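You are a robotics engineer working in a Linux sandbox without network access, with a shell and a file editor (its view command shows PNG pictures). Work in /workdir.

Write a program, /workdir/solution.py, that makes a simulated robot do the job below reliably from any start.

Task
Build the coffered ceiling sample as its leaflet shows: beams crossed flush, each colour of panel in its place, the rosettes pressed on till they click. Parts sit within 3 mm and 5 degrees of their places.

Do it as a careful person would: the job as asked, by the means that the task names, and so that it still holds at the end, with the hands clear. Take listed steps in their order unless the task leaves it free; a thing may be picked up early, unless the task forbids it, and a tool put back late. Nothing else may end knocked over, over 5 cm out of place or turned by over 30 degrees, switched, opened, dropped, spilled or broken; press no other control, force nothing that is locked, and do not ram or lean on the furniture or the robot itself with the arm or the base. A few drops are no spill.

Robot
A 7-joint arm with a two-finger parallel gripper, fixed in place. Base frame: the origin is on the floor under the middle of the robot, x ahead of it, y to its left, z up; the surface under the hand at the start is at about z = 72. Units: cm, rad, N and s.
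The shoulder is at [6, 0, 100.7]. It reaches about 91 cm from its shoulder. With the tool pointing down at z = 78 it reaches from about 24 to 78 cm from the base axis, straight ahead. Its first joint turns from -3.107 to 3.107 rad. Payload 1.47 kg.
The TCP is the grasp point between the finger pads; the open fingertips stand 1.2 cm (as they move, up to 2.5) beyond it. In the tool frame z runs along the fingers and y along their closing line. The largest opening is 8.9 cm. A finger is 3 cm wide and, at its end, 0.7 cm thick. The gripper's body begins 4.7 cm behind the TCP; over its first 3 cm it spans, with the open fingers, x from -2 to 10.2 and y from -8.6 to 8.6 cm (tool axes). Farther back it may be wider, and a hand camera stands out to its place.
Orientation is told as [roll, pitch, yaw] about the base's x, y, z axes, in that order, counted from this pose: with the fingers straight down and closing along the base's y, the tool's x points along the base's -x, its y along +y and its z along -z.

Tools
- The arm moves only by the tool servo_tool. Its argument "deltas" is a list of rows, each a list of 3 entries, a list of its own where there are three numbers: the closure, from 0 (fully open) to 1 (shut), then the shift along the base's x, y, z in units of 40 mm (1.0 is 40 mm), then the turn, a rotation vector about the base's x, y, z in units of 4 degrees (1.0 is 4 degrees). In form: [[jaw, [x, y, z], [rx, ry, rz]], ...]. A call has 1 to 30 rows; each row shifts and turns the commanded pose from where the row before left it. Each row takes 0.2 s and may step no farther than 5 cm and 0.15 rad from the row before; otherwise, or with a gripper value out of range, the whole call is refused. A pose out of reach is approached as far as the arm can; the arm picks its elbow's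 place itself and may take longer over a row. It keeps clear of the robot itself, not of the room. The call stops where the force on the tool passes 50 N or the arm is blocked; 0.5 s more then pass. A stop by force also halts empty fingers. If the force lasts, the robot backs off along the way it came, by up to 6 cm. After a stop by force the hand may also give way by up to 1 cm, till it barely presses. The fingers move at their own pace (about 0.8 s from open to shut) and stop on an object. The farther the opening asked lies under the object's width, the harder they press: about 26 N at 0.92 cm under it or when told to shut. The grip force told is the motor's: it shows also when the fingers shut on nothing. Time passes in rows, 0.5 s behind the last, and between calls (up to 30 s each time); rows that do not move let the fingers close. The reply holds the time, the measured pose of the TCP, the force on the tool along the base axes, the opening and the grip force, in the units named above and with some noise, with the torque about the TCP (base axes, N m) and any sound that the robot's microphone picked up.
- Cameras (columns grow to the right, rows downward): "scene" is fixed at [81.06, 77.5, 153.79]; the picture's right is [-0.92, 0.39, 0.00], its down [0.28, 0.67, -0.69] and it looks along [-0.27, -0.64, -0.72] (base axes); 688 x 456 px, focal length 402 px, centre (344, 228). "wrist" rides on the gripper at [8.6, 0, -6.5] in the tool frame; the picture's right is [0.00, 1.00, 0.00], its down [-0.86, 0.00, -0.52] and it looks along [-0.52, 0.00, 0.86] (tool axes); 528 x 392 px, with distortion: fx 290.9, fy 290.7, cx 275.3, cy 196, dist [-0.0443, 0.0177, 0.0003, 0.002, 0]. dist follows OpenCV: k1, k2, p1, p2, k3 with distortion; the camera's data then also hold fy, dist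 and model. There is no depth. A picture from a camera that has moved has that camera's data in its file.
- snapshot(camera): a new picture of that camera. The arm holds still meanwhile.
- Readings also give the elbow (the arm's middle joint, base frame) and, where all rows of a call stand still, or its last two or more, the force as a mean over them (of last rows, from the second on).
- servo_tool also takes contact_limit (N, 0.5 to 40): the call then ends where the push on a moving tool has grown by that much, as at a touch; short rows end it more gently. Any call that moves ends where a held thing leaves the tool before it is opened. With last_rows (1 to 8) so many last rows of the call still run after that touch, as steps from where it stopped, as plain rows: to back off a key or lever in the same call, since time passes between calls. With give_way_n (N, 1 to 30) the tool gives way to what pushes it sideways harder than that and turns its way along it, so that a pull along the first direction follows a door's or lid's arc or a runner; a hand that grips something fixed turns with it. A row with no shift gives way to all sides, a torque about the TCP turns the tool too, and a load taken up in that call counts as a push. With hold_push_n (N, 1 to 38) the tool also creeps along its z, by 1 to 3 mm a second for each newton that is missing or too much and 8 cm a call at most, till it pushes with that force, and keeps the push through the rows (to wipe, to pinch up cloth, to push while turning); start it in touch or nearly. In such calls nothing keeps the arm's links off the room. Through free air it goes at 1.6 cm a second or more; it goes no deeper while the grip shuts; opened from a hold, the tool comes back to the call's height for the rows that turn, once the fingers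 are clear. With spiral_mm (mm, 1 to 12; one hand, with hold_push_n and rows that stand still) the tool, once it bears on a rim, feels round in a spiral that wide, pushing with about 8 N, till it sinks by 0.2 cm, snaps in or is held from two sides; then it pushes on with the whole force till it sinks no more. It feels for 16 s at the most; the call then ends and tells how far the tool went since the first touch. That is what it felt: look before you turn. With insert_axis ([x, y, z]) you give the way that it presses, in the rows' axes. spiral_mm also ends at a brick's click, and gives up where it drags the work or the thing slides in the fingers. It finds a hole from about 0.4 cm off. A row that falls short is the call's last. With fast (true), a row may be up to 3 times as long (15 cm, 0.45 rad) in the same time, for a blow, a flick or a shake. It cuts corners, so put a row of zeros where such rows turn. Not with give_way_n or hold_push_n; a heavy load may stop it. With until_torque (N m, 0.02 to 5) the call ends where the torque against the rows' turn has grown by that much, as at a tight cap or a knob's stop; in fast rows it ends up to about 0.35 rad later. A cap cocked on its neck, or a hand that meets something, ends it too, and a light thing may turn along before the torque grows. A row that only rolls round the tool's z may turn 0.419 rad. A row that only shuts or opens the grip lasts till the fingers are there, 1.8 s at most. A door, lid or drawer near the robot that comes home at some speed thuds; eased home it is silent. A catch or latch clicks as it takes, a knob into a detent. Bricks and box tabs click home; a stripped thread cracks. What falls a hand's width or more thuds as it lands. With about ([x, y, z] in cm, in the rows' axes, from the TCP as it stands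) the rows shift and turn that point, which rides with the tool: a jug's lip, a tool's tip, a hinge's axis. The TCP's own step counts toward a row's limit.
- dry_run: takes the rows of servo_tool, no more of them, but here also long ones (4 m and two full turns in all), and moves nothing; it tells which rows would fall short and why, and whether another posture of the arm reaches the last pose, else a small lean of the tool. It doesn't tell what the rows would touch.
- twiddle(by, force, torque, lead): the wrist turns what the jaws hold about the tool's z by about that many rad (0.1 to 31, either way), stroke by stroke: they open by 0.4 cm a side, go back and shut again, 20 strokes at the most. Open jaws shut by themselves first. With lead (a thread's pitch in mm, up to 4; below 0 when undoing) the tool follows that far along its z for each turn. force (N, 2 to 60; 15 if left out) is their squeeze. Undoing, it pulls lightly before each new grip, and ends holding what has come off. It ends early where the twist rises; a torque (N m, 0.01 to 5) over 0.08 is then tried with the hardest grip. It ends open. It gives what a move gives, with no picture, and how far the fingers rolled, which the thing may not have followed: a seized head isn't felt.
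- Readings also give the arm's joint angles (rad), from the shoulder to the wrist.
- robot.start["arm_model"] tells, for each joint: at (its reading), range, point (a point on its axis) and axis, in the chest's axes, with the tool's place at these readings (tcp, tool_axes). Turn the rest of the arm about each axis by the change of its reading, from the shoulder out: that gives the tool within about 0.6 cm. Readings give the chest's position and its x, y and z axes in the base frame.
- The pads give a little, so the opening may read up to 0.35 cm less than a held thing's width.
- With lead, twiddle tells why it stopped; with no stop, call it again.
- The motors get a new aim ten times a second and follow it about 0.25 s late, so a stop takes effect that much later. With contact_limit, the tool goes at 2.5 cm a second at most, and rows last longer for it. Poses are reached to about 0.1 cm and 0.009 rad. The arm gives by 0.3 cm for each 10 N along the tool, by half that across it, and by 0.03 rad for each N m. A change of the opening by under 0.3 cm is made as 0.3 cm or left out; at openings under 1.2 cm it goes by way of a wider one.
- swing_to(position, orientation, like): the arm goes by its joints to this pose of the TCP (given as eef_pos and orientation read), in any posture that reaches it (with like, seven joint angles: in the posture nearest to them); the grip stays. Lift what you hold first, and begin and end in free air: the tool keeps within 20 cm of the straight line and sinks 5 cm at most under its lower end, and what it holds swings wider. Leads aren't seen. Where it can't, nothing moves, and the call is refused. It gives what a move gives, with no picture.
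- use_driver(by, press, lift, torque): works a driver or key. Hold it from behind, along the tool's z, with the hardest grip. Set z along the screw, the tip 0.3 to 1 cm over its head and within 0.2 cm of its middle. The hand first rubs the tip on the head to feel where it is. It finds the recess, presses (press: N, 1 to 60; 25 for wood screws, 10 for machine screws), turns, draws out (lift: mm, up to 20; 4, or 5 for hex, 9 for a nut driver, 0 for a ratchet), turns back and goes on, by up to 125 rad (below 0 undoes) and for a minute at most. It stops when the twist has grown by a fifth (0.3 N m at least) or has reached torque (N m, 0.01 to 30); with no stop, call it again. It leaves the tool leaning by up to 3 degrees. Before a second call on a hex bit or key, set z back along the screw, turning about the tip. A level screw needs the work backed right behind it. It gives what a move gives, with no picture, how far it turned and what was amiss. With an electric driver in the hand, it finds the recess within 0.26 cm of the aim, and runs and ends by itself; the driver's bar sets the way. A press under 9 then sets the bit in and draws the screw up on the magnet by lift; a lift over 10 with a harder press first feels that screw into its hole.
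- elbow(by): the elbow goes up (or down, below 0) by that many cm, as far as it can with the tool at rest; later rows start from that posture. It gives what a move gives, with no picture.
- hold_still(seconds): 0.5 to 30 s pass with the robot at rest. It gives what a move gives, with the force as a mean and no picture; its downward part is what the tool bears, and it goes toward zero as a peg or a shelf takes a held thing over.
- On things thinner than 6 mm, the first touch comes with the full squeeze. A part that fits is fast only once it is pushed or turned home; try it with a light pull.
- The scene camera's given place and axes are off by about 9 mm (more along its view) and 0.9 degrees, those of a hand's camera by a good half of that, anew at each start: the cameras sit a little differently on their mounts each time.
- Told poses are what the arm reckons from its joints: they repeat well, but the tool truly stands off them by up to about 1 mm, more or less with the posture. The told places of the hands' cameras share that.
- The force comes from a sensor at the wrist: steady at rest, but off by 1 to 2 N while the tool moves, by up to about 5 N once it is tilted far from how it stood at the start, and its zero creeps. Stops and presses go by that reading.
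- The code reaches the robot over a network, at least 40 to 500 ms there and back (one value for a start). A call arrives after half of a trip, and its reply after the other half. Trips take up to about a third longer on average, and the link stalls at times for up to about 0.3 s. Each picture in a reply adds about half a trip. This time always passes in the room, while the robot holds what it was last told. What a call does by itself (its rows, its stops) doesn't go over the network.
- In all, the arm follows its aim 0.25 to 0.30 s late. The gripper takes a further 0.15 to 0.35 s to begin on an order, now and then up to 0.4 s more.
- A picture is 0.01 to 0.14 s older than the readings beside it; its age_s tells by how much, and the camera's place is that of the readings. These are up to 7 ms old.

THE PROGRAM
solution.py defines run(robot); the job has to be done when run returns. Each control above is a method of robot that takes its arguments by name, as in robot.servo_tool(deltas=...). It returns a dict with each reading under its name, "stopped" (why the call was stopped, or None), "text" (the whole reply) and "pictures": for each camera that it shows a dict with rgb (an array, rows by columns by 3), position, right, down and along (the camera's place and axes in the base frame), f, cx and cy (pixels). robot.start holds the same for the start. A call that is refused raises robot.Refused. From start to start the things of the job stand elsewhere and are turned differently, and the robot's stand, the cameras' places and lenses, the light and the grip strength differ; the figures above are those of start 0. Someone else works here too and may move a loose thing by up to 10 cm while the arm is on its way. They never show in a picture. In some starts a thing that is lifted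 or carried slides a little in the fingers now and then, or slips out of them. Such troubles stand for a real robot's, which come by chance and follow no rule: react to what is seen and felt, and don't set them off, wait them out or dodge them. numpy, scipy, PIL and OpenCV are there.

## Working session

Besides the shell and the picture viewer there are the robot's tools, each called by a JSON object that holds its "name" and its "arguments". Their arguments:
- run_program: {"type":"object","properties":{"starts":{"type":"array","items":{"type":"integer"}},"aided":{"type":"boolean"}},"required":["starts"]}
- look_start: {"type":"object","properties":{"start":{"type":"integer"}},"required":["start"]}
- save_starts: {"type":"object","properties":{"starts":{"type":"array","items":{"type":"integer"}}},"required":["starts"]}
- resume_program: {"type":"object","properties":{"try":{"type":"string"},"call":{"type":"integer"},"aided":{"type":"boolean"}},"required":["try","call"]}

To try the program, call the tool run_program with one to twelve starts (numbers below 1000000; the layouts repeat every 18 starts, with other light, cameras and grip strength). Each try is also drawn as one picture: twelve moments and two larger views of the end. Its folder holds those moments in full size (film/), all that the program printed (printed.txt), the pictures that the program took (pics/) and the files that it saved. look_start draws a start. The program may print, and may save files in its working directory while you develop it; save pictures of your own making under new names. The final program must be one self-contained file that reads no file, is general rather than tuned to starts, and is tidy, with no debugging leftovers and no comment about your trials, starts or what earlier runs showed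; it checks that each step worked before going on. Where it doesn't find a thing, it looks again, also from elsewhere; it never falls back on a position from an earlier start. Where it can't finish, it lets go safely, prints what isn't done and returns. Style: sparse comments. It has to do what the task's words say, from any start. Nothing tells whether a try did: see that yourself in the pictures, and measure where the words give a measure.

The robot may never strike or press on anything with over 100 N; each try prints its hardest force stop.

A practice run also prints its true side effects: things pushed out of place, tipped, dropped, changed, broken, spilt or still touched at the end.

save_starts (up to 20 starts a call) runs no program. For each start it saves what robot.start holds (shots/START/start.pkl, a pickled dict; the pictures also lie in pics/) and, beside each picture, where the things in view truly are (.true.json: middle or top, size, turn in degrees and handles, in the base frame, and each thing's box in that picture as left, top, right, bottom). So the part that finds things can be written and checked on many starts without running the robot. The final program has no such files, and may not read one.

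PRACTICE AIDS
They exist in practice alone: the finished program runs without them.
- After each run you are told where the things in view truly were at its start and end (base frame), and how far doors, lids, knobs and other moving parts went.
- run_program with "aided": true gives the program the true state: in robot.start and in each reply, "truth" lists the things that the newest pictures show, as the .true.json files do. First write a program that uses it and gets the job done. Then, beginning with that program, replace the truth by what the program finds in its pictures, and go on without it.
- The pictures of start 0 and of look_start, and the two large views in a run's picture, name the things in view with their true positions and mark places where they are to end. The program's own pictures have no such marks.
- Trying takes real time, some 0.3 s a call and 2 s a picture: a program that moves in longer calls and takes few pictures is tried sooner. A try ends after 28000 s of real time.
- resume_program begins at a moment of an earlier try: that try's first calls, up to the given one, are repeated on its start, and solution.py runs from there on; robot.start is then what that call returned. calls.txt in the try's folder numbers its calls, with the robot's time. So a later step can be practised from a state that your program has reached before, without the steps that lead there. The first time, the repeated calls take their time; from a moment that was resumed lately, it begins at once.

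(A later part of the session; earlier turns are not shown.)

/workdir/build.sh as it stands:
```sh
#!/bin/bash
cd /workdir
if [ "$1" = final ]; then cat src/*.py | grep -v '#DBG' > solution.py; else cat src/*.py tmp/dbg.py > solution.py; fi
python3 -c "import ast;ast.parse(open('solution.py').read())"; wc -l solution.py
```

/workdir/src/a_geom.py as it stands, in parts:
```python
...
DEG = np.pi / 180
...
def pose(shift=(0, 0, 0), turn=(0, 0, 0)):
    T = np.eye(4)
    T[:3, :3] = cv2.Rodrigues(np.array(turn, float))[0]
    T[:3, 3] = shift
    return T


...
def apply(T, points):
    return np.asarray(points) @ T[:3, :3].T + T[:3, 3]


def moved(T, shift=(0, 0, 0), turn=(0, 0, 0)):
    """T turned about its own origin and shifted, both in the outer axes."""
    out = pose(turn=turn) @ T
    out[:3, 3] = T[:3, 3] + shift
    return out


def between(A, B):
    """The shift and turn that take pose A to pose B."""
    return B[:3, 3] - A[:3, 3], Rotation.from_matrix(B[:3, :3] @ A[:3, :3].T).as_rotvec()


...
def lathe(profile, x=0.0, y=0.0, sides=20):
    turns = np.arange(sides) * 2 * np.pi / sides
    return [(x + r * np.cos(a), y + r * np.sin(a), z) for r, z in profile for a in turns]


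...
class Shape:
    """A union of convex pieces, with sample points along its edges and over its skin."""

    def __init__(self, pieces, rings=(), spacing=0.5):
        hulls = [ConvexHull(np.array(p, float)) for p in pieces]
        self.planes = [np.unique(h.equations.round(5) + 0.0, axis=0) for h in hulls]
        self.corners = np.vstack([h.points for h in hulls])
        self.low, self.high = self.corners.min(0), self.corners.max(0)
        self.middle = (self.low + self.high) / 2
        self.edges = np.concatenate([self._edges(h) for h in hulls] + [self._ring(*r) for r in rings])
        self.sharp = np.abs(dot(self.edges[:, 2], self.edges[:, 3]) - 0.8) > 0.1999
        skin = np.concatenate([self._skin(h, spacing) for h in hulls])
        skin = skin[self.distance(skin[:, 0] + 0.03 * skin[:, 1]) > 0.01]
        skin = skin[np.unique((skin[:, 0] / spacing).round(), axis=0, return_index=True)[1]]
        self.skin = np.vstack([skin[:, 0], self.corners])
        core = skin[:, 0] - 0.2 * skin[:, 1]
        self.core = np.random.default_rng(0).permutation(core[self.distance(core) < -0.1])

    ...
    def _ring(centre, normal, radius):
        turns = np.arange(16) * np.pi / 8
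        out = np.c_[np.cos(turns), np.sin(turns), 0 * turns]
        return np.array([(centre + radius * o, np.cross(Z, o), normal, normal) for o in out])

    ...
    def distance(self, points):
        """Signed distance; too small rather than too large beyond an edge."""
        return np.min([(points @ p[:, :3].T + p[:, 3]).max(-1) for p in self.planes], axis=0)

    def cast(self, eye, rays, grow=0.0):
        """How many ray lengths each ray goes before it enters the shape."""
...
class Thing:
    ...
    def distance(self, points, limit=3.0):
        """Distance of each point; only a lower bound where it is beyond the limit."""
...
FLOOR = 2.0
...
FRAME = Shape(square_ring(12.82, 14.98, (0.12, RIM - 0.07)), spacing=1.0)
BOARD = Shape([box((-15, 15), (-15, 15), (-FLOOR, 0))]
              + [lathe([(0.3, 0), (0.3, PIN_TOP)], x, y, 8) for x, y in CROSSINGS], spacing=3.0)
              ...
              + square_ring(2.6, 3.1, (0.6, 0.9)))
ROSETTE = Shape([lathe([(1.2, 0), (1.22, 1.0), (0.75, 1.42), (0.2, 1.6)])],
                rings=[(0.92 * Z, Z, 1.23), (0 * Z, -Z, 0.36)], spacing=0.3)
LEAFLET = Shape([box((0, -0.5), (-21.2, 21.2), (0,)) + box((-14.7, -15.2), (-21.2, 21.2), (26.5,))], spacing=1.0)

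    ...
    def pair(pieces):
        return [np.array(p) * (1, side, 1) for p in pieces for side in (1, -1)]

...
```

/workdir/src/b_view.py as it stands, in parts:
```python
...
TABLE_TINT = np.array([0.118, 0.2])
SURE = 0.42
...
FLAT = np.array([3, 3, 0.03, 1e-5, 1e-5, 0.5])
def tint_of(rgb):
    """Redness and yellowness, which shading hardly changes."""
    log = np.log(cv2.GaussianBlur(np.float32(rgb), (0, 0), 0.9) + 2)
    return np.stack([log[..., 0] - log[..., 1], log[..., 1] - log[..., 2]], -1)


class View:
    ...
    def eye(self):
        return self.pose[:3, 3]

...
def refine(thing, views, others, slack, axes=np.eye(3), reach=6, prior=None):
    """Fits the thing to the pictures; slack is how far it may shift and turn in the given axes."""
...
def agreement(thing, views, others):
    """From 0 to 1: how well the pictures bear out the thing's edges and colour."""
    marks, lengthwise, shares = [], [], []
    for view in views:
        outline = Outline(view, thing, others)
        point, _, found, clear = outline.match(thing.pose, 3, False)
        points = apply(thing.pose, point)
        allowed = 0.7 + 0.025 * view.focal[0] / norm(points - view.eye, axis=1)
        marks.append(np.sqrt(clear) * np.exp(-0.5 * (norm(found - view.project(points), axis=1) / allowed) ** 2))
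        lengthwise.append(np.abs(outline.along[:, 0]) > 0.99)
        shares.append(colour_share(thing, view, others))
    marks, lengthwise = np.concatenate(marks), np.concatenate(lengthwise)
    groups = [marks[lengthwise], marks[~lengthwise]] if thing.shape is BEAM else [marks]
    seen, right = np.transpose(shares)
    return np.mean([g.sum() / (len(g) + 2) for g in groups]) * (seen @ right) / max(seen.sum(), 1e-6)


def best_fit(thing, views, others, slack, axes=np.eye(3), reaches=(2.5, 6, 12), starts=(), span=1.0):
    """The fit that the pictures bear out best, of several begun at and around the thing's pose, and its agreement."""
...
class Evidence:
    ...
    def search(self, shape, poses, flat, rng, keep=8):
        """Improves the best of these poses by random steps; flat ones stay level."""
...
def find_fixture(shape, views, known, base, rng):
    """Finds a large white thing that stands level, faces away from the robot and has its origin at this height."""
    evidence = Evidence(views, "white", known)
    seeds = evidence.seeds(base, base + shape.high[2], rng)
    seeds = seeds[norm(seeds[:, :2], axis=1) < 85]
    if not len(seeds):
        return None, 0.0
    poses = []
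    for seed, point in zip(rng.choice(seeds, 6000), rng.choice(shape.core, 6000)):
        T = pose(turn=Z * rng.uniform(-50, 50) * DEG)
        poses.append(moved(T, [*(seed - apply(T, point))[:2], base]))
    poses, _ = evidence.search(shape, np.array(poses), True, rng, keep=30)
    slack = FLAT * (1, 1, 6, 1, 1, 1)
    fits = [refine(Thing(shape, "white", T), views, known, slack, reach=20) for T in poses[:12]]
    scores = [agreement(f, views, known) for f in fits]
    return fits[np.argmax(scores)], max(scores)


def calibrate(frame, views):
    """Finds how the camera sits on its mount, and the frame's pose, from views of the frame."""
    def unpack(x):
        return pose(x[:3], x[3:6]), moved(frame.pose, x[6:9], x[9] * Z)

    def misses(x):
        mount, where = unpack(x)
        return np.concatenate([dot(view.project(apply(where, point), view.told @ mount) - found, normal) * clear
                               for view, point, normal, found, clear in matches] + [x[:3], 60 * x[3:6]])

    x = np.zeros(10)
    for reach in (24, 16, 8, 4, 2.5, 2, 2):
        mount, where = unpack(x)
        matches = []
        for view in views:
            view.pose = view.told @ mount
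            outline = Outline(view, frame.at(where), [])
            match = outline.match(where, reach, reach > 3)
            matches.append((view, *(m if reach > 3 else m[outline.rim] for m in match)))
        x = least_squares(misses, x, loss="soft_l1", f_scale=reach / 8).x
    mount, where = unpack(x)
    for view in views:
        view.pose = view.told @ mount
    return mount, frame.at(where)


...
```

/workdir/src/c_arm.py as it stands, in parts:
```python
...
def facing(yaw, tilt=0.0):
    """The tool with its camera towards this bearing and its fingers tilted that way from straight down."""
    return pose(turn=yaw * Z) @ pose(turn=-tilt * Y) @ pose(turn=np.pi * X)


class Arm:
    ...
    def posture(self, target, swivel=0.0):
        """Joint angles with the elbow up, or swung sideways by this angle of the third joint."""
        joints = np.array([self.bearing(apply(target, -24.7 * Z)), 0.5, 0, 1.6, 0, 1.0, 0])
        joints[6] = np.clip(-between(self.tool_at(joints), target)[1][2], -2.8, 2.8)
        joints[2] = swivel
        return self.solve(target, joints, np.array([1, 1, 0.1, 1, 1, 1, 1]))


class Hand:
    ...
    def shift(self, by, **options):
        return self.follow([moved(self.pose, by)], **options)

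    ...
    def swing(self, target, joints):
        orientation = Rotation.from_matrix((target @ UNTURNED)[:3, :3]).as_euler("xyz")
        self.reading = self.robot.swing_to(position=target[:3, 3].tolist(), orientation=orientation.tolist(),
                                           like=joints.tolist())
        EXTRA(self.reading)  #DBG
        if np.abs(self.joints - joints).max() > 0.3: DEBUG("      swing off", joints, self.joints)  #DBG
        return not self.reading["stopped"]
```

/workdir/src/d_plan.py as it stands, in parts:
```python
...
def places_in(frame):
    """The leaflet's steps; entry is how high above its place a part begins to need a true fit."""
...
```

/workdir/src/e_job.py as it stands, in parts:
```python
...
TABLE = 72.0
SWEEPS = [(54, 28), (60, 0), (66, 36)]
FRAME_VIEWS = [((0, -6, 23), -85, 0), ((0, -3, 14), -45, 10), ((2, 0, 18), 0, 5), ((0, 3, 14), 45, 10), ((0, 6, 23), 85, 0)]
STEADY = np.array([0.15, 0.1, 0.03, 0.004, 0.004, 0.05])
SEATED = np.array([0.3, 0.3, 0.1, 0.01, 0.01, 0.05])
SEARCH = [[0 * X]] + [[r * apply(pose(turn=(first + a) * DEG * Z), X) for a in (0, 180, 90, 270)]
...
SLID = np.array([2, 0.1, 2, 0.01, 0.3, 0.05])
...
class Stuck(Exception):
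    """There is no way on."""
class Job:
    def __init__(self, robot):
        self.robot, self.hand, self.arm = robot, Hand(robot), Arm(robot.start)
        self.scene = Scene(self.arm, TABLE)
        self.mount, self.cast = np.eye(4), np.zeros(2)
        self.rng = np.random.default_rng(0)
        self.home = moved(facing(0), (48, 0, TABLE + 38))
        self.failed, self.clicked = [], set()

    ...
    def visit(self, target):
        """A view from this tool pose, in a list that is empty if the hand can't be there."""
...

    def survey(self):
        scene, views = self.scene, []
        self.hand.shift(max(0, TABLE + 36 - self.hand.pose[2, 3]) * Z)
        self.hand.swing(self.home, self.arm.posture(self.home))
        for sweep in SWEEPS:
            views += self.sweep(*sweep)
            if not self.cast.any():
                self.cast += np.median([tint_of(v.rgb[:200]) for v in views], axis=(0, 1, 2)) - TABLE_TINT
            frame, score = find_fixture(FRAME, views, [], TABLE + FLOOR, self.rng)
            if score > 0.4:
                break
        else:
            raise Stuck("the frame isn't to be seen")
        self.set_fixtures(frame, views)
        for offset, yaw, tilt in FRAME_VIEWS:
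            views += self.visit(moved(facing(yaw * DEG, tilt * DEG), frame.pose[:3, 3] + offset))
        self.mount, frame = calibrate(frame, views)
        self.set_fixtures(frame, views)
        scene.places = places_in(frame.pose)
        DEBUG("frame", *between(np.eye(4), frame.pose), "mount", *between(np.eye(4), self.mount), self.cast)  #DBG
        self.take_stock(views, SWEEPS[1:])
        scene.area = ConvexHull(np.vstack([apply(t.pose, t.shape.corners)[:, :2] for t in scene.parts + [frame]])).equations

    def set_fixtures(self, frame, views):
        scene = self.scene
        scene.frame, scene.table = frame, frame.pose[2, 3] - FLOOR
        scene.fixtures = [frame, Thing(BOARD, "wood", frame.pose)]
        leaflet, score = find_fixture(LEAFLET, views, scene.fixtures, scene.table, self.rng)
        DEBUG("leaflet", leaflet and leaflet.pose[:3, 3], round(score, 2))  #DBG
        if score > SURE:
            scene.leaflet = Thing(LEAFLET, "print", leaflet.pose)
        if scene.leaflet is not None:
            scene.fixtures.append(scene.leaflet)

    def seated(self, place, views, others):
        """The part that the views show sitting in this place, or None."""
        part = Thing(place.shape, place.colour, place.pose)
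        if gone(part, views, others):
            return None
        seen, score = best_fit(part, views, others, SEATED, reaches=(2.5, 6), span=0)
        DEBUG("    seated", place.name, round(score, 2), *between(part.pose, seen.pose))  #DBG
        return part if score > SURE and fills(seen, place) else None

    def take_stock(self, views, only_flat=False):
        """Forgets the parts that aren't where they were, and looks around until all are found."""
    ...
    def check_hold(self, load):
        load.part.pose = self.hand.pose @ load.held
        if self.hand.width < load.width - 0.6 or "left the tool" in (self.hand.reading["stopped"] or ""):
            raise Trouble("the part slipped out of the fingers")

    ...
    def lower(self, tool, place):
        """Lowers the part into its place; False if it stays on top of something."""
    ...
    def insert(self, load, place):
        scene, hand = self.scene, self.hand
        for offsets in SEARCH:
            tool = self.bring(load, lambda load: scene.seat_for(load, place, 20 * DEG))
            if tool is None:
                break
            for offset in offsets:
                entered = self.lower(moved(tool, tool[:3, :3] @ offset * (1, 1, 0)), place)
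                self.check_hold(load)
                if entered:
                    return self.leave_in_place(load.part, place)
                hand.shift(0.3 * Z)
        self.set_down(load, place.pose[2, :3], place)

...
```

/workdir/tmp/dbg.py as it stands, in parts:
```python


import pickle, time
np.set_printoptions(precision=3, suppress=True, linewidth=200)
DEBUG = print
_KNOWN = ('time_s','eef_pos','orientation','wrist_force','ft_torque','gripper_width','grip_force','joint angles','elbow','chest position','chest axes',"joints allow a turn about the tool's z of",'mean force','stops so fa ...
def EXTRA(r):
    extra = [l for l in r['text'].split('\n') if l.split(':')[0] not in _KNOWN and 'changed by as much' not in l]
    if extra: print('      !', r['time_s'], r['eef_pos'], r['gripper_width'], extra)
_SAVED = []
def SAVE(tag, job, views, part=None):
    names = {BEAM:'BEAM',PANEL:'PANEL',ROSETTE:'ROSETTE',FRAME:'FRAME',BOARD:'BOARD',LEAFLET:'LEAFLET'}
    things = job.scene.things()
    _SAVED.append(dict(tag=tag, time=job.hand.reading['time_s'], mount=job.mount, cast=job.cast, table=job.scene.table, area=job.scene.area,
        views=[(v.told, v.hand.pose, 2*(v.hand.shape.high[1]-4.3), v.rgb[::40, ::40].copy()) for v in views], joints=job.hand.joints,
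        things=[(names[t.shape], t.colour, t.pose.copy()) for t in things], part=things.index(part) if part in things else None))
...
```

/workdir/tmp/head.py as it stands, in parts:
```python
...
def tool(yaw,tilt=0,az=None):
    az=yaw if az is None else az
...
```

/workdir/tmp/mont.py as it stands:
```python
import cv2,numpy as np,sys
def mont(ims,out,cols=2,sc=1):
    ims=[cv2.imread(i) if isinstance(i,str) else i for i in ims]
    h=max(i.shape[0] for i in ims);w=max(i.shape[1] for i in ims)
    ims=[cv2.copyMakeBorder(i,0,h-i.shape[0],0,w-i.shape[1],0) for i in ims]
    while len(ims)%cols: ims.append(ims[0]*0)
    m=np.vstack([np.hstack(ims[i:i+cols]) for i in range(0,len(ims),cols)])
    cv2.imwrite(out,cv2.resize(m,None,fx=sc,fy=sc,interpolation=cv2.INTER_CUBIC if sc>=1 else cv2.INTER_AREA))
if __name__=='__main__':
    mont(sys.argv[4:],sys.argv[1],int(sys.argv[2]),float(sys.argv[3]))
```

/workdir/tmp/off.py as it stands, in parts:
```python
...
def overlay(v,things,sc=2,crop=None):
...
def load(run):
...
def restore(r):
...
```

```bash
cd /workdir && python3 - <<'E'
s=open('src/b_view.py').read()
a=s.index('    seeds = seeds[norm(seeds[:, :2], axis=1) < 85]'); b=s.index('def calibrate')
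s=s[:a]+'''    seeds = seeds[norm(seeds[:, :2], axis=1) < 85]
    best = (None, 0.0)
    for _ in range(5):
        if best[1] > 0.55 or not len(seeds):
            break
        poses = []
        for seed, point in zip(rng.choice(seeds, 6000), rng.choice(shape.core, 6000)):
            T = pose(turn=Z * rng.uniform(-50, 50) * DEG)
            poses.append(moved(T, [*(seed - apply(T, point))[:2], base]))
        poses, _ = evidence.search(shape, np.array(poses), True, rng, keep=30)
        fits = [refine(Thing(shape, "white", T), views, known, FLAT * (1, 1, 6, 1, 1, 1), reach=20) for T in poses[:12]]
        best = max([best] + [(fit, agreement(fit, views, known)) for fit in fits], key=lambda pair: pair[1])
        seeds = seeds[fits[0].distance(seeds) > 8]
    return best[0] if best[1] > SURE else None


'''+s[b:]
open('src/b_view.py','w').write(s)
s=open('src/e_job.py').read()
a=s.index('    def survey'); b=s.index('    def seated')
s=s[:a]+'''    def survey(self):
        scene, views = self.scene, []
        self.hand.shift(max(0, TABLE + 36 - self.hand.pose[2, 3]) * Z)
        self.hand.swing(self.home, self.arm.posture(self.home))
        for sweep in SWEEPS:
            views += self.sweep(*sweep)
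            if not self.cast.any():
                self.cast += np.median([tint_of(v.rgb[:200]) for v in views], axis=(0, 1, 2)) - TABLE_TINT
            self.note_fixtures(scene.frame or find_fixture(FRAME, views, [], TABLE + FLOOR, self.rng), views)
            if scene.frame and scene.leaflet:
                break
        if not scene.frame:
            raise Stuck("the frame isn't to be seen")
        for offset, yaw, tilt in FRAME_VIEWS:
            views += self.visit(moved(facing(yaw * DEG, tilt * DEG), scene.frame.pose[:3, 3] + offset))
        self.mount, frame = calibrate(scene.frame, views)
        self.note_fixtures(frame, views)
        DEBUG("frame", *between(np.eye(4), frame.pose), "mount", *between(np.eye(4), self.mount), self.cast, scene.leaflet and scene.leaflet.pose[:3, 3])  #DBG
        self.take_stock(views, only_flat=True)
        scene.area = ConvexHull(np.vstack([apply(t.pose, t.shape.corners)[:, :2] for t in scene.parts + [frame]])).equations

    def note_fixtures(self, frame, views):
        scene = self.scene
        if frame:
            scene.frame, scene.table, scene.places = frame, frame.pose[2, 3] - FLOOR, places_in(frame.pose)
            scene.fixtures = [frame, Thing(BOARD, "wood", frame.pose)]
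            leaflet = find_fixture(LEAFLET, views, scene.fixtures, scene.table, self.rng) or scene.leaflet
            if leaflet:
                scene.leaflet = Thing(LEAFLET, "print", leaflet.pose)
                scene.fixtures.append(scene.leaflet)

'''+s[b:]
open('src/e_job.py','w').write(s)
E
./build.sh
cat > tmp/log.sh <<'E'
#!/bin/bash
# condensed log of a run: only the unusual lines
for d in /workdir/runs/$1; do echo "== $(basename $d)"; python3 - $d/printed.txt <<'P'
import sys,re
L=open(sys.argv[1]).read().split('\n'); head=None; last=None
def nums(s): return [float(x) for x in re.findall(r'-?\d+\.\d*(?:e-?\d+)?|-?\d+',s)]
for l in L:
    t=l.strip(); show=True
    if ' from ' in l and not l.startswith(' '):
        name=l.split(' from')[0]; head=l; show=False
        if trouble if 'trouble' in dir() else False: print(re.sub(r' +',' ',head)[:150]); head=None
        trouble=False
    elif t.startswith('frame'): l=l.split('[')[1][:24]+' leaflet '+l.split(']')[-2]
    elif t.startswith('seen'): n=nums(t); show=n[0]<.5 or max(map(abs,n[1:4]))>.3
    elif t.startswith(('grip','press')): show=False
    elif t.startswith('held'): show='SLID' in t or nums(t)[0]<.5; l=t.split(']')[0]+']'+t.split('|')[1]
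    elif t.startswith('down 0 '): show=nums(t)[3]>.25
    elif t.startswith('down ['): show=nums(t)[2]>.55
    elif t.startswith('rests'): show=nums(t)[0]<.55
    elif t.startswith('seated'): n=nums(t.split(')')[1]); show=n[0]<.5 or sum(x*x for x in n[1:4])>.2**2
    elif 'heard: snap' in t: show=False
    elif t.startswith('seed'): n=nums(t); show=max(n[4:6])>.2
    elif not l.startswith(' '): trouble=True
    if show and t:
        if head: print(re.sub(r' +',' ',head.split(' from')[0]+' t='+head.split()[-1])); head=None
        print('  ',re.sub(r' +',' ',l.strip()).replace('; the commanded pose is now the measured one','')[:170])
P
done
E
chmod +x tmp/log.sh
```

```text
1440 solution.py
```

{"name": "run_program", "arguments": {"starts": [0,1,2,4]}}

```text
start 0: the program ran to its end; ended at 1349 s after 855 calls; force stops 0; side effects: none; picture: runs/010_start0/film.png
truly, at the start (base frame, cm): 
truly, at the end (base frame, cm): ceiling beam middle [62.6, 5.0, 75.5], turned -90.0 degrees; ceiling beam middle [53.4, 5.0, 75.5], turned -90.0 degrees; ceiling beam middle [58.0, 0.4, 75.5], turned 180.0 degrees; ceiling beam middle [58.0, 9.6, 75.5], turned 180.0 degrees; coffer panel middle [58.0, 5.1, 75.8], turned 90.0 degrees; coffer panel middle [67.3, -4.2, 75.8], turned 90.0 degrees; coffer panel middle [48.8, 5.1, 75.8], turned 90.0 degrees; coffer panel middle [67.2, 14.3, 75.8], turned 90.0 degrees; coffer panel middle [58.0, 14.1, 75.8], turned 90.0 degrees; coffer panel middle [58.0, -4.2, 75.8], turned 90.0 degrees; coffer panel middle [48.8, 14.2, 75.8], turned -180.0 degrees; coffer panel middle [67.2, 5.0, 75.8], turned 90.0 degrees; coffer panel middle [48.9, -4.2, 75.8], turned 180.0 degrees; rosette middle [62.6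, 9.6, 77.8], turned 38.0 degrees; rosette middle [53.4, 0.4, 77.8], turned 23.0 degrees; rosette middle [62.6, 0.4, 77.8], turned 25.0 degrees
.629] [-0.034 -0.023 -0.004] [ 0.    -0.001  0.005] | [-0.207 -0.05   0.161] [-0.003 -0.03   0.003] 
    down [0.017 0.003 0.478] [ 0.8 -0.5  0.1] True
    press [53.49  9.68 79.86] [ 0.4 -0.1  0.3]
    press [53.52  9.67 79.81] [-0.3 -1.1  4.7]
    press [53.53  9.65 79.8 ] [-2.7 -1.5  9.7]
      ! 1191.2 [53.53, 9.62, 79.67] 2.4 ['heard: snap']
    press [53.53  9.62 79.67] [-4.9 -2.  11.4]
    seated rosette (-5, +5) 0.64 [0.124 0.047 0.176] [-0.001  0.005  0.016]
rosette (+5, +5) from [69.2   51.326 72.797] [0. 0. 1.] up [0. 0. 1.] 1196.8
    seen 0.62 [0.019 0.062 0.   ] [ 0.    -0.     0.132] tilt 35
    grip 2.4 [ 0.017 -0.07  -0.012] [-0.2 -0.1  0.2]
    held [0.795 0.818] [ 0.068 -0.043 -0.005] [ 0.    -0.     0.007] | [ 0.057 -0.033 -0.069] [ 0.    -0.08  -0.035] 
    rests 0.66 [57.977 40.053 72.771] [-0.  0.  1.]
rosette (+5, +5) from [57.977 40.053 72.771] [-0.  0.  1.] up None 1222.5
    seen 0.68 [0.004 0.026 0.009] [-0.     0.     0.145] tilt 0
    grip 2.4 [ 0.082 -0.023  0.034] [ 0.3 -0.1  1.2]
    held [0.616 0.705] [-0.02  -0.035 -0.009] [ 0.    -0.001 -0.004] | [ 0.126 -0.093 -0.184] [-0.    -0.029  0.037] SLID
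    down [-0.055 -0.032  1.01 ] [0.1 0.  0.9] True
    held [0.728 0.757] [-0.023  0.059  0.004] [ 0.    -0.001  0.001] | [-0.449  0.08   0.534] [-0.002  0.03  -0.012] 
    rests 0.69 [55.828 27.878 72.776] [ 0. -0.  1.]
rosette (+5, +5) from [55.828 27.878 72.776] [ 0. -0.  1.] up None 1266.0
    seen 0.71 [-0.004  0.032  0.008] [ 0.     0.    -0.057] tilt 0
    grip 2.4 [-0.092 -0.074  0.038] [ 0.3 -0.1  0.9]
    held [0.58  0.702] [-0.075 -0.097  0.004] [ 0.    -0.    -0.002] | [ 0.205 -0.121 -0.306] [-0.002  0.032  0.004] SLID
    held [0.761 0.708] [0.06  0.069 0.007] [ 0.  0. -0.] | [-0.477  0.114  0.621] [ 0.004 -0.011 -0.008] 
    rests 0.7 [55.868 27.769 72.787] [ 0. -0.  1.]
rosette (+5, +5) from [55.868 27.769 72.787] [ 0. -0.  1.] up None 1296.2
    seen 0.73 [0.004 0.029 0.008] [-0.     0.    -0.044] tilt 0
    grip 2.4 [-0.003  0.114 -0.023] [0.1 0.4 0.5]
    held [0.646 0.604] [ 0.015 -0.09  -0.007] [-0.    -0.    -0.001] | [ 0.418 -0.019 -0.376] [-0.001  0.609 -0.007] 
    down [0.015 0.014 0.366] [ 0.5 -0.1  0.5] False
    press [62.61  9.65 79.84] [0.4 0.3 1.8]
    press [62.63  9.68 79.8 ] [-1.  -0.4  7.2]
      ! 1329.8 [62.63, 9.62, 79.7] 2.4 ['heard: snap']
    press [62.63  9.62 79.7 ] [-1.3 -0.9  9. ]
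    seated rosette (+5, +5) 0.64 [0.114 0.084 0.178] [-0.001  0.004  0.011]
The ceiling sample is built.

start 1: the program ran to its end; ended at 1078 s after 643 calls; force stops 0; side effects: none; picture: runs/010_start1/film.png
truly, at the start (base frame, cm): 
truly, at the end (base frame, cm): ceiling beam middle [62.6, 5.0, 75.5], turned -90.0 degrees; ceiling beam middle [53.4, 5.0, 75.5], turned -90.0 degrees; ceiling beam middle [58.0, 0.4, 75.5], turned -180.0 degrees; ceiling beam middle [58.1, 9.6, 75.5], turned -180.0 degrees; coffer panel middle [58.0, 5.0, 75.8], turned 90.0 degrees; coffer panel middle [67.3, -4.2, 75.8], turned 90.0 degrees; coffer panel middle [58.0, -4.2, 75.8], turned 90.0 degrees; coffer panel middle [67.2, 14.2, 75.8], turned 89.0 degrees; coffer panel middle [67.2, 5.1, 75.8], turned 90.0 degrees; coffer panel middle [48.9, 5.0, 75.8], turned 90.0 degrees; coffer panel middle [48.8, 14.2, 75.8], turned 89.0 degrees; coffer panel middle [58.1, 14.2, 75.8], turned 180.0 degrees; coffer panel middle [48.9, -4.2, 75.8], turned 90.0 degrees; rosette middle [53.4, 0.4, 77.8], turned 61.0 degrees; rosette middle [62.6, 0.4, 77.8], turned 73.0 degrees; rosette middle [62.6, 9.6, 77.8], turned 80.0 degrees
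True
    held [0.59  0.597] [-0.017 -0.035 -0.008] [ 0.     0.    -0.001] | [-0.011 -0.045 -0.012] [-0.001  0.003  0.029] 
    down [-0.011  0.004  0.733] [-0.4 -0.6  0.6] True
    down [ 0.046 -0.04   0.713] [ 0.1 -0.6  1.1] True
    down [ 0.005 -0.004  0.733] [-0.2 -0.5  1.1] True
    down [0.001 0.008 0.773] [-0.5 -0.6  0.3] True
    held [0.551 0.641] [-0.015 -0.05  -0.002] [ 0.    -0.    -0.005] | [-0.064 -0.037  0.097] [-0.001  0.027  0.018] SLID
    down [0.034 0.023 0.773] [-0.7 -1.   0.9] True
    down [ 0.011 -0.01   0.773] [-0.5 -0.6  0.9] True
    down [0.024 0.01  0.783] [-1.2 -0.8  0.9] True
    down [-0.019  0.004  0.743] [-0.4 -1.2  1. ] True
    held [0.661 0.71 ] [-0.079 -0.004 -0.011] [ 0.    -0.001 -0.001] | [-0.071  0.003 -0.034] [-0.    -0.015  0.021] 
    rests 0.73 [56.046 27.995 72.863] [-0.  0.  1.]
rosette (-5, +5) from [56.046 27.995 72.863] [-0.  0.  1.] up None 951.7
    seen 0.76 [ 0.005 -0.009  0.006] [0.    0.    0.323] tilt 0
    grip 2.4 [-0.031 -0.026 -0.096] [-0.6 -0.8  0.5]
    held [0.643 0.669] [ 0.018 -0.032  0.004] [ 0.    -0.    -0.004] | [-0.087 -0.038  0.123] [-0.001 -0.006  0.009] 
    rests 0.73 [56.018 28.088 72.858] [0. 0. 1.]
rosette (-5, +5) from [56.018 28.088 72.858] [0. 0. 1.] up None 974.5
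    seen 0.72 [0.013 0.006 0.002] [0.    0.    0.167] tilt 0
    grip 2.4 [ 0.014 -0.043  0.052] [-0.8 -0.8  1.1]
    held [0.571 0.731] [-0.013 -0.041 -0.007] [-0.    -0.     0.002] | [-0.117 -0.059 -0.153] [-0.    -0.551  0.003] SLID
rosette (-5, +5): the part can't be set down as planned
    seated rosette (-5, +5) 0.58 [-0.054  0.032  0.058] [-0.001  0.003  0.006]
    press [53.51  9.68 81.17] [-1.6 -1.3  4.6]
      ! 1023.2 [53.57, 9.66, 81.07] 0.0 ['heard: snap']
    press [53.57  9.66 81.07] [-2.2 -1.1  8.6]
rosette (+5, +5) from [55.969 51.751 72.861] [ 0. -0.  1.] up None 1026.9
    seen 0.75 [0.082 0.073 0.007] [-0.     0.    -0.166] tilt 5
    grip 2.44 [-0.026 -0.027  0.022] [-0.6 -1.   0.6]
    held [0.607 0.612] [-0.041  0.016  0.   ] [-0.    -0.    -0.001] | [-0.007  0.021 -0.079] [-0.001 -0.022 -0.002] 
    down [-0.021 -0.007  0.417] [ 0.  -0.6  0.3] False
    press [62.5   9.61 80.  ] [-0.1 -1.1  0.6]
    press [62.54  9.61 79.99] [-1.1 -1.3  3.7]
    press [62.64  9.61 79.93] [-2.6 -1.6  7.3]
      ! 1058.8 [62.63, 9.64, 79.82] 2.4 ['heard: snap']
    press [62.63  9.64 79.82] [-3.6 -0.9  9.7]
    seated rosette (+5, +5) 0.68 [0.075 0.008 0.157] [-0.002  0.003  0.006]
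The ceiling sample is built.

start 2: the program ran to its end; ended at 1157 s after 671 calls; force stops 0; side effects: none; picture: runs/010_start2/film.png
truly, at the start (base frame, cm): ceiling beam middle [60.0, 25.0, 73.5], turned 173.0 degrees; ceiling beam middle [59.5, 30.8, 73.5], turned -178.0 degrees; ceiling beam middle [57.5, 36.8, 73.5], turned 177.0 degrees; ceiling beam middle [63.6, 43.0, 73.5], turned -179.0 degrees; coffer panel middle [71.4, -16.7, 73.8], turned 83.0 degrees; coffer panel middle [70.9, -26.8, 73.8], turned 95.0 degrees; coffer panel middle [72.5, -38.3, 73.8], turned 100.0 degrees; coffer panel middle [61.8, -16.8, 73.8], turned 90.0 degrees; coffer panel middle [57.8, -26.4, 73.8], turned 80.0 degrees; coffer panel middle [57.4, -38.9, 73.8], turned 96.0 degrees; coffer panel middle [37.4, -13.1, 73.8], turned 90.0 degrees; coffer panel middle [35.8, -25.6, 73.8], turned 115.0 degrees; coffer panel middle [47.1, -36.0, 73.8], turned 83.0 degrees; rosette middle [71.7, 48.7, 72.8], turned 126.0 degrees; rosette middle [73.5, 38.7, 72.8], turned 101.0 degrees; rosette middle [45.0, 44.4, 72.8], turned 66.0 degrees
truly, at the end (base frame, cm): ceiling beam middle [62.6, 5.0, 75.5], turned -90.0 degrees; ceiling beam middle [53.4, 5.0, 75.5], turned -90.0 degrees; ceiling beam middle [58.0, 0.5, 75.5], turned -180.0 degrees; ceiling beam middle [58.0, 9.6, 75.5], turned -180.0 degrees; coffer panel middle [58.1, 5.1, 75.8], turned 90.0 degrees; coffer panel middle [67.3, -4.0, 75.8], turned 90.0 degrees; coffer panel middle [58.0, -4.1, 75.8], turned 90.0 degrees; coffer panel middle [67.3, 14.3, 75.8], turned 90.0 degrees; coffer panel middle [58.0, 14.2, 75.8], turned 90.0 degrees; coffer panel middle [48.9, 5.1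, 75.8], turned 90.0 degrees; coffer panel middle [48.9, 14.3, 75.8], turned 90.0 degrees; coffer panel middle [67.2, 5.0, 75.8], turned -180.0 degrees; coffer panel middle [48.8, -4.1, 75.8], turned 90.0 degrees; rosette middle [62.6, 9.6, 77.8], turned 94.0 degrees; rosette middle [53.4, 0.4, 77.8], turned 64.0 degrees; rosette middle [62.6, 0.4, 77.8], turned 25.0 degrees
  0.027 0.006] [ 0.     0.    -0.062] tilt 5
    grip 2.4 [-0.04  -0.007 -0.048] [-0.2  0.4  0.7]
    held [0.63  0.684] [ 0.021  0.005 -0.011] [ 0.    -0.     0.001] | [-0.153  0.016  0.209] [-0.001 -0.001 -0.002] 
    rests 0.7 [54.018 43.998 72.874] [-0.  0.  1.]
rosette (-5, +5) from [54.018 43.998 72.874] [-0.  0.  1.] up None 997.6
    seen 0.69 [0.019 0.012 0.008] [ 0.     0.    -0.133] tilt 0
    grip 2.4 [-0.014  0.041 -0.009] [-0.1  0.1  0.6]
    held [0.609 0.745] [-0.009 -0.04   0.009] [-0.    -0.     0.006] | [ 0.096 -0.029 -0.18 ] [-0.002 -0.037 -0.002] SLID
    down [0.046 0.01  0.329] [0.2 0.4 0.2] False
    press [53.47  9.71 79.91] [0.1 0.3 0.8]
    press [53.56  9.72 79.87] [-1.4  0.1  6. ]
      ! 1033.0 [53.52, 9.73, 79.76] 2.4 ['heard: snap']
    press [53.52  9.73 79.76] [-2.  -0.3  7.6]
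    seated rosette (-5, +5) 0.68 [0.114 0.019 0.203] [-0.001  0.004  0.013]
rosette (+5, +5) from [71.673 48.791 72.905] [ 0. -0.  1.] up [0. 0. 1.] 1038.8
    seen 0.65 [ 0.015 -0.016  0.   ] [-0.    -0.    -0.117] tilt 35
    grip 2.48 [ 0.037 -0.011  0.017] [-0.8  1.2  0.9]
    held [0.727 0.771] [ 0.074 -0.031 -0.038] [-0.     0.    -0.003] | [ 0.249 -0.025 -0.187] [-0.001  0.007 -0.026] 
    rests 0.67 [58.047 39.954 72.876] [-0. -0.  1.]
rosette (+5, +5) from [58.047 39.954 72.876] [-0. -0.  1.] up None 1066.5
    seen 0.69 [0.091 0.009 0.009] [ 0.     0.    -0.218] tilt 0
    grip 2.48 [-0.022 -0.008 -0.001] [0.  0.4 0.5]
    held [0.519 0.75 ] [ 0.006 -0.003  0.004] [-0.     0.    -0.003] | [ 0.18  -0.053 -0.241] [-0.    -0.037 -0.001] SLID
    held [0.75  0.699] [0.003 0.032 0.014] [-0.     0.     0.003] | [-0.298  0.025  0.398] [ 0.001  0.029 -0.   ] 
    rests 0.67 [55.848 27.941 72.876] [ 0. -0.  1.]
rosette (+5, +5) from [55.848 27.941 72.876] [ 0. -0.  1.] up None 1099.7
    seen 0.66 [-0.004  0.004  0.008] [0.    0.    0.033] tilt 0
    grip 2.48 [-0.073  0.057  0.079] [0.3 0.6 0.3]
    held [0.572 0.594] [-0.036  0.003 -0.01 ] [ 0.    -0.     0.002] | [ 0.017  0.004 -0.029] [-0.001  0.013  0.04 ] 
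    down [ 0.027 -0.014  0.371] [0.2 0.1 0.2] False
    press [62.72  9.69 79.98] [0.4 0.3 0.1]
    press [62.76  9.69 79.95] [-0.1  0.2  3.1]
    press [62.8   9.72 79.94] [-0.9  0.   7.6]
    press [62.81  9.72 79.93] [-3.2 -0.3 11.1]
      ! 1136.5 [62.82, 9.73, 79.63] 2.48 ['heard: snap']
    press [62.82  9.73 79.63] [-3.  -0.5 11.3]
    seated rosette (+5, +5) 0.7 [0.094 0.007 0.179] [-0.     0.001 -0.009]
The ceiling sample is built.

start 4: the program ran to its end; ended at 857 s after 589 calls; force stops 0; side effects: none; picture: runs/010_start4/film.png
truly, at the start (base frame, cm): 
truly, at the end (base frame, cm): 
13 41.894 72.845] [0. 0. 1.] up None 696.7
    seen 0.7 [0.021 0.048 0.006] [-0.     0.    -0.004] tilt 0
    grip 2.44 [ 0.009 -0.021 -0.047] [-0.5  0.7  0.8]
    held [0.547 0.666] [ 0.038 -0.019 -0.021] [ 0.    -0.001 -0.002] | [-0.105 -0.043  0.286] [-0.004  0.009  0.006] SLID
    held [0.663 0.681] [-0.024  0.026 -0.013] [-0.    -0.001  0.005] | [ 0.028  0.025 -0.058] [-0.002  0.001  0.003] 
    down [-0.06   0.016  0.423] [-0.5  0.9  0.4] False
    press [62.76  0.42 80.14] [-0.7  0.5  0. ]
    press [62.78  0.42 79.95] [-1.5  0.9  2. ]
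    press [62.78  0.42 79.94] [-3.3  0.9  5.8]
      ! 725.1 [62.75, 0.43, 79.82] 2.44 ['heard: snap']
    press [62.75  0.43 79.82] [-4.4  2.1  9. ]
    seated rosette (+5, -5) 0.64 [0.086 0.013 0.17 ] [-0.001  0.004  0.015]
rosette (-5, +5) from [66.958 48.641 72.899] [ 0. -0.  1.] up [0. 0. 1.] 729.9
    seen 0.7 [0.048 0.036 0.012] [0.    0.    0.382] tilt 20
    grip 2.4 [ 0.007 -0.059 -0.068] [-0.5  0.3  0.4]
    held [0.677 0.791] [ 0.048 -0.02  -0.003] [-0.     0.    -0.012] | [ 0.282 -0.049 -0.385] [-0.001 -0.271 -0.006] SLID
rosette (-5, +5): the part can't be set down as planned
   seed gold [58.281 40.629 72.435] 298 0.6 0.61 [57.994 40.003 72.706] [-0.099  0.047  0.994]
rosette (-5, +5) from [57.981 39.992 72.818] [0. 0. 1.] up None 761.3
    seen 0.7 [ 0.004 -0.023  0.007] [ 0.     0.    -0.134] tilt 0
    grip 2.4 [ 0.004 -0.096 -0.022] [-0.5  0.2  0.7]
    held [0.559 0.655] [ 0.011  0.007 -0.015] [-0.    -0.     0.002] | [-0.06  -0.006  0.198] [-0.002 -0.005  0.006] SLID
    down [-0.029  0.022  0.382] [-0.1  0.2  0.1] False
    press [53.49  9.67 79.87] [-0.6  0.2  1.6]
    press [53.53  9.68 79.85] [-2.4 -0.1  6.4]
      ! 793.3 [53.5, 9.65, 79.74] 2.4 ['heard: snap']
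    press [53.5   9.65 79.74] [-5.3 -1.2 11.1]
    seated rosette (-5, +5) 0.65 [0.072 0.057 0.174] [-0.002  0.004  0.012]
rosette (+5, +5) from [44.782 48.271 72.865] [-0.  0.  1.] up None 798.2
    seen 0.73 [-0.072  0.083  0.003] [-0.    0.    0.36] tilt 0
    grip 2.4 [0.019 0.113 0.035] [-0.4  0.2  0.1]
    held [0.593 0.755] [-0.001  0.046 -0.007] [-0.    -0.     0.002] | [ 0.073  0.018 -0.346] [-0.001 -0.534 -0.002] SLID
rosette (+5, +5): the part can't be set down as planned
    seated rosette (+5, +5) 0.54 [-0.03   0.035  0.04 ] [-0.002  0.004  0.   ]
    press [62.67  9.67 81.16] [-1.7  0.3  3.9]
      ! 843.5 [62.72, 9.67, 81.04] 0.0 ['heard: snap']
    press [62.72  9.67 81.04] [-3.1  0.1  7.6]
The ceiling sample is built.
```

```bash
cd /workdir && python3 - <<'E'
s=open('tmp/dbg.py').read()
s=s.replace("DEBUG = print\n",'''import builtins
def DEBUG(*a):
    with open('log.txt', 'a') as f: builtins.print(*a, file=f)
def print(*a):
    DEBUG(*a)
    if not str(a[0]).startswith(' '): builtins.print(*a)
''')
open('tmp/dbg.py','w').write(s)
E
sed -i 's#python3 - $d/printed.txt#f=$d/log.txt; [ -f $f ] || f=$d/printed.txt; python3 - $f#' tmp/log.sh
tmp/log.sh '010_*' | awk '/^==/{r=0} /^rosette/{r=1} !r'
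cd tmp; cat > t10.py <<'E'
from off import *
import off
items=[]
for run in sorted(glob.glob('../runs/010_*')):
    for r in load(os.path.basename(run)):
        if r['part'] is not None and r['things'][r['part']][0]=='ROSETTE':
            vs,p,o=restore(r); items.append((r['tag'],vs,p,o,run))
out=[]
for run in sorted(glob.glob('../runs/010_*'))[1:]:
    for tag in('take','held','placed'):
        t,vs,p,o,_=[i for i in items if i[0]==tag and i[4]==run][0]; out.append(overlay(vs[0],[p],5,40))
mont([out[i] for i in(0,1,2,4,6,7,8,5)],'a.png',4)
E
python3 t10.py
```

```text
== 010_start0
   57.963 5.044 73.97 ] leaflet [40.569 41.216 72.183
upper beam (+0, -5) t=150.8
   down 0 [0.012 0.012 1.472] [-0.3 -0.1 0.7] True
   down 0.1 [ 0.022 0.052 -0.008] [ 0.1 -0.3 0.2] True
blue panel (+0, +9) t=276.8
   ! 294.5 [57.89, -15.24, 82.4] 0.0 ['stopped in row 5: the held thing left the tool']
   blue panel (+0, +9): the part slipped out of the fingers
   seed blue [ 54.975 -21.891 73.511] 7180 0.64 0.77 [ 55.927 -19.517 74.171] [0.091 0.035 0.995]
blue panel (+0, +9) from [ 55.927 -19.517 74.171] [0.091 0.035 0.995] up None 310.1
blue panel (+9, +0) t=352.6
   seated blue panel (+9, +0) 0.72 [ 0.173 -0.098 0.174] [-0.007 -0.007 -0.001]
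   blue panel (+9, +0): the part doesn't sit in its place
blue panel (-9, +0) from [ 73.413 -35.424 73.778] [-0. -0. 1.] up None 411.8
white panel (-9, +9) t=533.6
   seated white panel (-9, +9) 0.81 [0.103 0.116 0.143] [ 0.001 -0.004 0.001]
white panel (+9, -9) t=573.6
   down top [ 0.075 -0.008 2.857] [-0.1 0.1 -0.1] True
== 010_start1
   58.04 5.049 74.051] leaflet [40.526 39.341 72.461
lower beam (+5, +0) t=43.8
   seen 0.91 [ 2.852 -1.03 0.005] [ 0. 0. -0.01] tilt 0
   lower beam (+5, +0): the parts don't lie as they did
   seed brown [51.062 23.357 73.287] 6984 0.86 0.0 [58.947 21.656 70.8 ] [-0.309 -0.565 0.765]
lower beam (+5, +0) from [59.423 22.721 73.536] [-0. 0. 1.] up None 81.9
upper beam (+0, -5) t=169.7
   down 0 [ 0.008 -0.029 1.526] [-0.6 -0.7 -0.1] True
   down 0.1 [-0.002 -0.009 0.016] [ 0.2 -0.6 0.5] True
blue panel (+0, +9) t=290.3
   seated blue panel (+0, +9) 0.81 [ 0.207 -0.001 0.13 ] [ 0.006 -0.012 -0.003]
== 010_start2
   58.036 5.102 74.074] leaflet [40.597 41.29 72.314
upper beam (+0, -5) t=150.5
   down 0 [-0.013 0.011 1.506] [-0.2 0.2 0.8] True
   down 0.1 [-0.033 0.021 1.416] [0.9 0. 0.5] True
   down 0.14 [ 0.057 -0.019 0.016] [0.2 0. 0.4] True
blue panel (+0, +9) t=275.8
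   ! 292.3 [57.8, -14.75, 82.48] 0.0 ['stopped in row 5: the held thing left the tool']
   blue panel (+0, +9): the part slipped out of the fingers
   seed blue [ 54.67 -20.488 72.391] 7224 0.63 0.0 [ 54.247 -19.412 73.002] [0.745 0.51 0.429]
blue panel (+0, +9) from [ 55.87 -18.998 73.964] [-0. -0. 1.] up None 308.7
   held [0.685 0.847] [ 0.171 0.019 -0.281] [ 0.013 0.102 -0.015] SLID
white panel (-9, +9) t=535.5
   down top [ 0.06 -0.017 2.873] [ 0.1 -0.1 -0.5] True
white panel (+9, -9) t=584.8
   seated white panel (+9, -9) 0.75 [0.15 0.08 0.134] [-0.006 -0.009 0.008]
== 010_start4
   58.088 5.054 74.043] leaflet [40.761 41.236 72.438
lower beam (+5, +0) t=41.0
   down top [-0.038 -0.029 3.647] [-0.2 -0.2 0.2] True
   down top [0.004 0.017 3.67 ] [ 0.1 -0.4 0.2] True
   down top [-0.096 0.057 3.58 ] [-0.2 0.6 -0.5] True
   down top [-0.026 0.057 3.72 ] [-0.8 -0.2 0.2] True
upper beam (+0, -5) t=165.5
   down 0 [ 0.011 -0.001 1.473] [0.2 0.1 0.1] True
   down 0.1 [ 0.031 0.019 -0.027] [-0.5 0.2 1.5] True
upper beam (+0, +5) t=206.5
   down top [ 0.058 -0.018 2.948] [-0.6 0.2 0.5] True
   down top [0.101 0.039 2.93 ] [0.1 0. 0.2] True
   down 0 [ 0.071 -0.04 1.46 ] [-0.1 0. 0.2] True
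   down 0.1 [ 0.031 -0.03 1.43 ] [0.8 0.6 0.6] True
   down 0.14 [ 0.031 -0.03 1.46 ] [0.2 0.6 0.3] True
   down 0.18 [ 0.031 -0.03 -0.02 ] [ 0. 0.2 -0.8] True
blue panel (+0, +9) t=314.9
   down top [0.041 0.004 2.856] [-0.1 -0.1 -0.5] True
   down top [ 0.02 -0.008 2.851] [-0.8 0.1 -0.3] True
blue panel (+0, -9) t=457.5
   down top [ 0.053 -0.017 2.882] [-0.5 -0.3 -0.8] True
   down top [-0.033 0.02 2.83 ] [-0.4 0. -0.7] True
```

View /workdir/tmp/a.png

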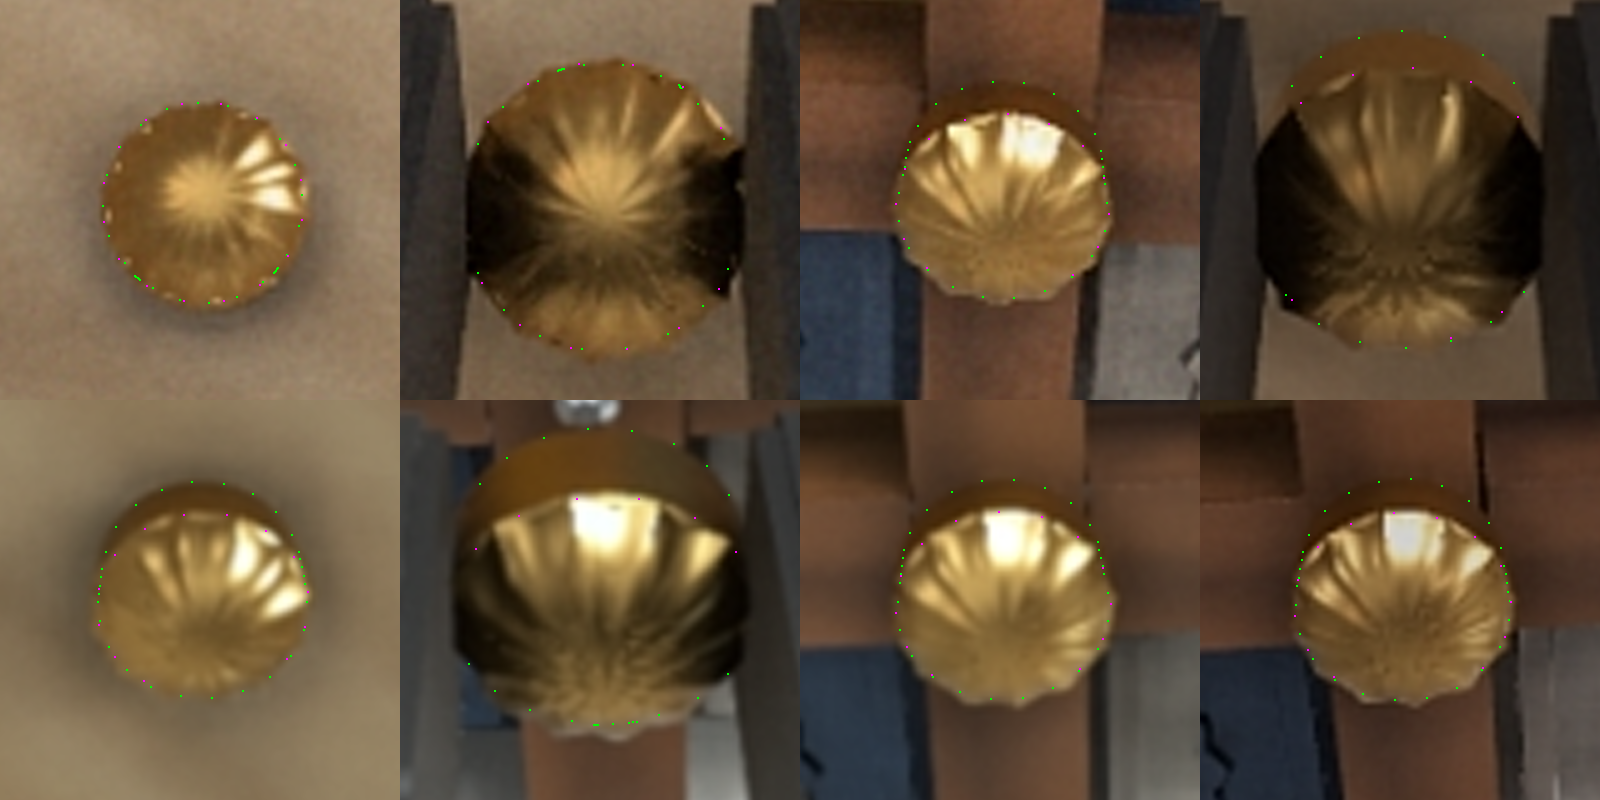

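```bash
cd /workdir && python3 - <<'E'
s=open('src/a_geom.py').read()
a=s.index('ROSETTE = Shape'); b=s.index('LEAFLET = Shape')
s=s[:a]+'''ROSETTE = Shape([lathe([(1.2, 0), (1.25, 1.02), (0.75, 1.45), (0.2, 1.6)], sides=36)],
                rings=[(0.9 * Z, Z, 1.26), (0 * Z, -Z, 0.36)], spacing=0.3, roughness=0.06)
'''+s[b:]
s=s.replace("rings=(), spacing=0.5):\n","rings=(), spacing=0.5, roughness=0.025):\n        self.roughness = roughness\n")
s=s.replace("turns = np.arange(16) * np.pi / 8","turns = np.linspace(0, 2 * np.pi, int(8 + 24 * radius), endpoint=False)")
open('src/a_geom.py','w').write(s)
s=open('src/b_view.py').read()
s=s.replace("0.7 + 0.025 * view","0.7 + thing.shape.roughness * view")
open('src/b_view.py','w').write(s)
s=open('src/e_job.py').read()
s=s.replace("SEATED = np.array([0.3, 0.3, 0.1,","SEATED = np.array([0.3, 0.3, 0.015,")
s=s.replace("STEADY = np.array([0.15, 0.1, 0.03,","STEADY = np.array([0.15, 0.1, 0.015,")
s=s.replace('''                entered = self.lower(moved(tool, tool[:3, :3] @ offset * (1, 1, 0)), place)
                self.check_hold(load)
                if entered:
''','''                offset = tool[:3, :3] @ offset * (1, 1, 0)
                entered = self.lower(moved(tool, self.bias + offset), place)
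                self.check_hold(load)
                if entered:
                    self.bias = np.clip(self.bias + offset / 2, -0.1, 0.1)
''').replace("self.failed, self.clicked = [], set()","self.failed, self.clicked, self.bias = [], set(), np.zeros(3)")
open('src/e_job.py','w').write(s)
E
cd tmp; cat > t11.py <<'E'
from off import *
rows=[];seen=[];pl=[]
for run in sorted(glob.glob('../runs/'+sys.argv[1])):
    for r in load(os.path.basename(run)):
        if r['part'] is not None and r['things'][r['part']][0]=='ROSETTE':
            vs,p,o=restore(r); tool=vs[0].hand.pose; held=inv(tool)@p.pose
            if r['tag']=='take': f,s=best_fit(p,vs,o,FLAT); seen.append(s); first=True
            if r['tag']=='placed': f,s=best_fit(p,vs,o,SEATED); pl.append([s,*between(p.pose,f.pose)[0]])
            if r['tag']=='held' and first:
                first=False; t0=time.time()
                fit,score=best_fit(p,vs,o,STEADY,tool[:3,:3],(2.5,6),span=0)
                starts=[tool@pose((x,0,z))@held for x in (0,-0.8,0.8) for z in (0,0.6,1.2)]
                slid,ss=best_fit(p,vs,o,SLID,tool[:3,:3],(6,14),starts,3.5)
                a=np.r_[between(held,inv(tool)@fit.pose)];b=np.r_[between(held,inv(tool)@slid.pose)]
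                rows.append([score,ss,ss-score,a[0],a[1],b[0],b[2],b[4],time.time()-t0])
print(np.percentile(rows,[0,10,50,90,100],axis=0)); print(np.percentile(seen,[0,50,100])); print(np.percentile(pl,[0,50,100],axis=0))
E
python3 t11.py '010_*'
```

```text
[[ 0.692  0.71  -0.054 -0.085 -0.106 -2.318 -0.169 -1.015  0.261]
 [ 0.753  0.733 -0.038 -0.067 -0.092 -0.561 -0.081  0.001  0.274]
 [ 0.777  0.776 -0.012 -0.012 -0.04  -0.145  0.175  0.03   0.361]
 [ 0.836  0.838  0.043  0.049  0.014  0.035  0.495  0.072  0.389]
 [ 0.899  0.917  0.057  0.074  0.021  0.142  1.803  0.322  0.404]]
[0.748 0.797 0.839]
[[ 0.713 -0.019 -0.006 -0.001]
 [ 0.758 -0.001  0.013  0.   ]
 [ 0.795  0.024  0.052  0.002]]
```

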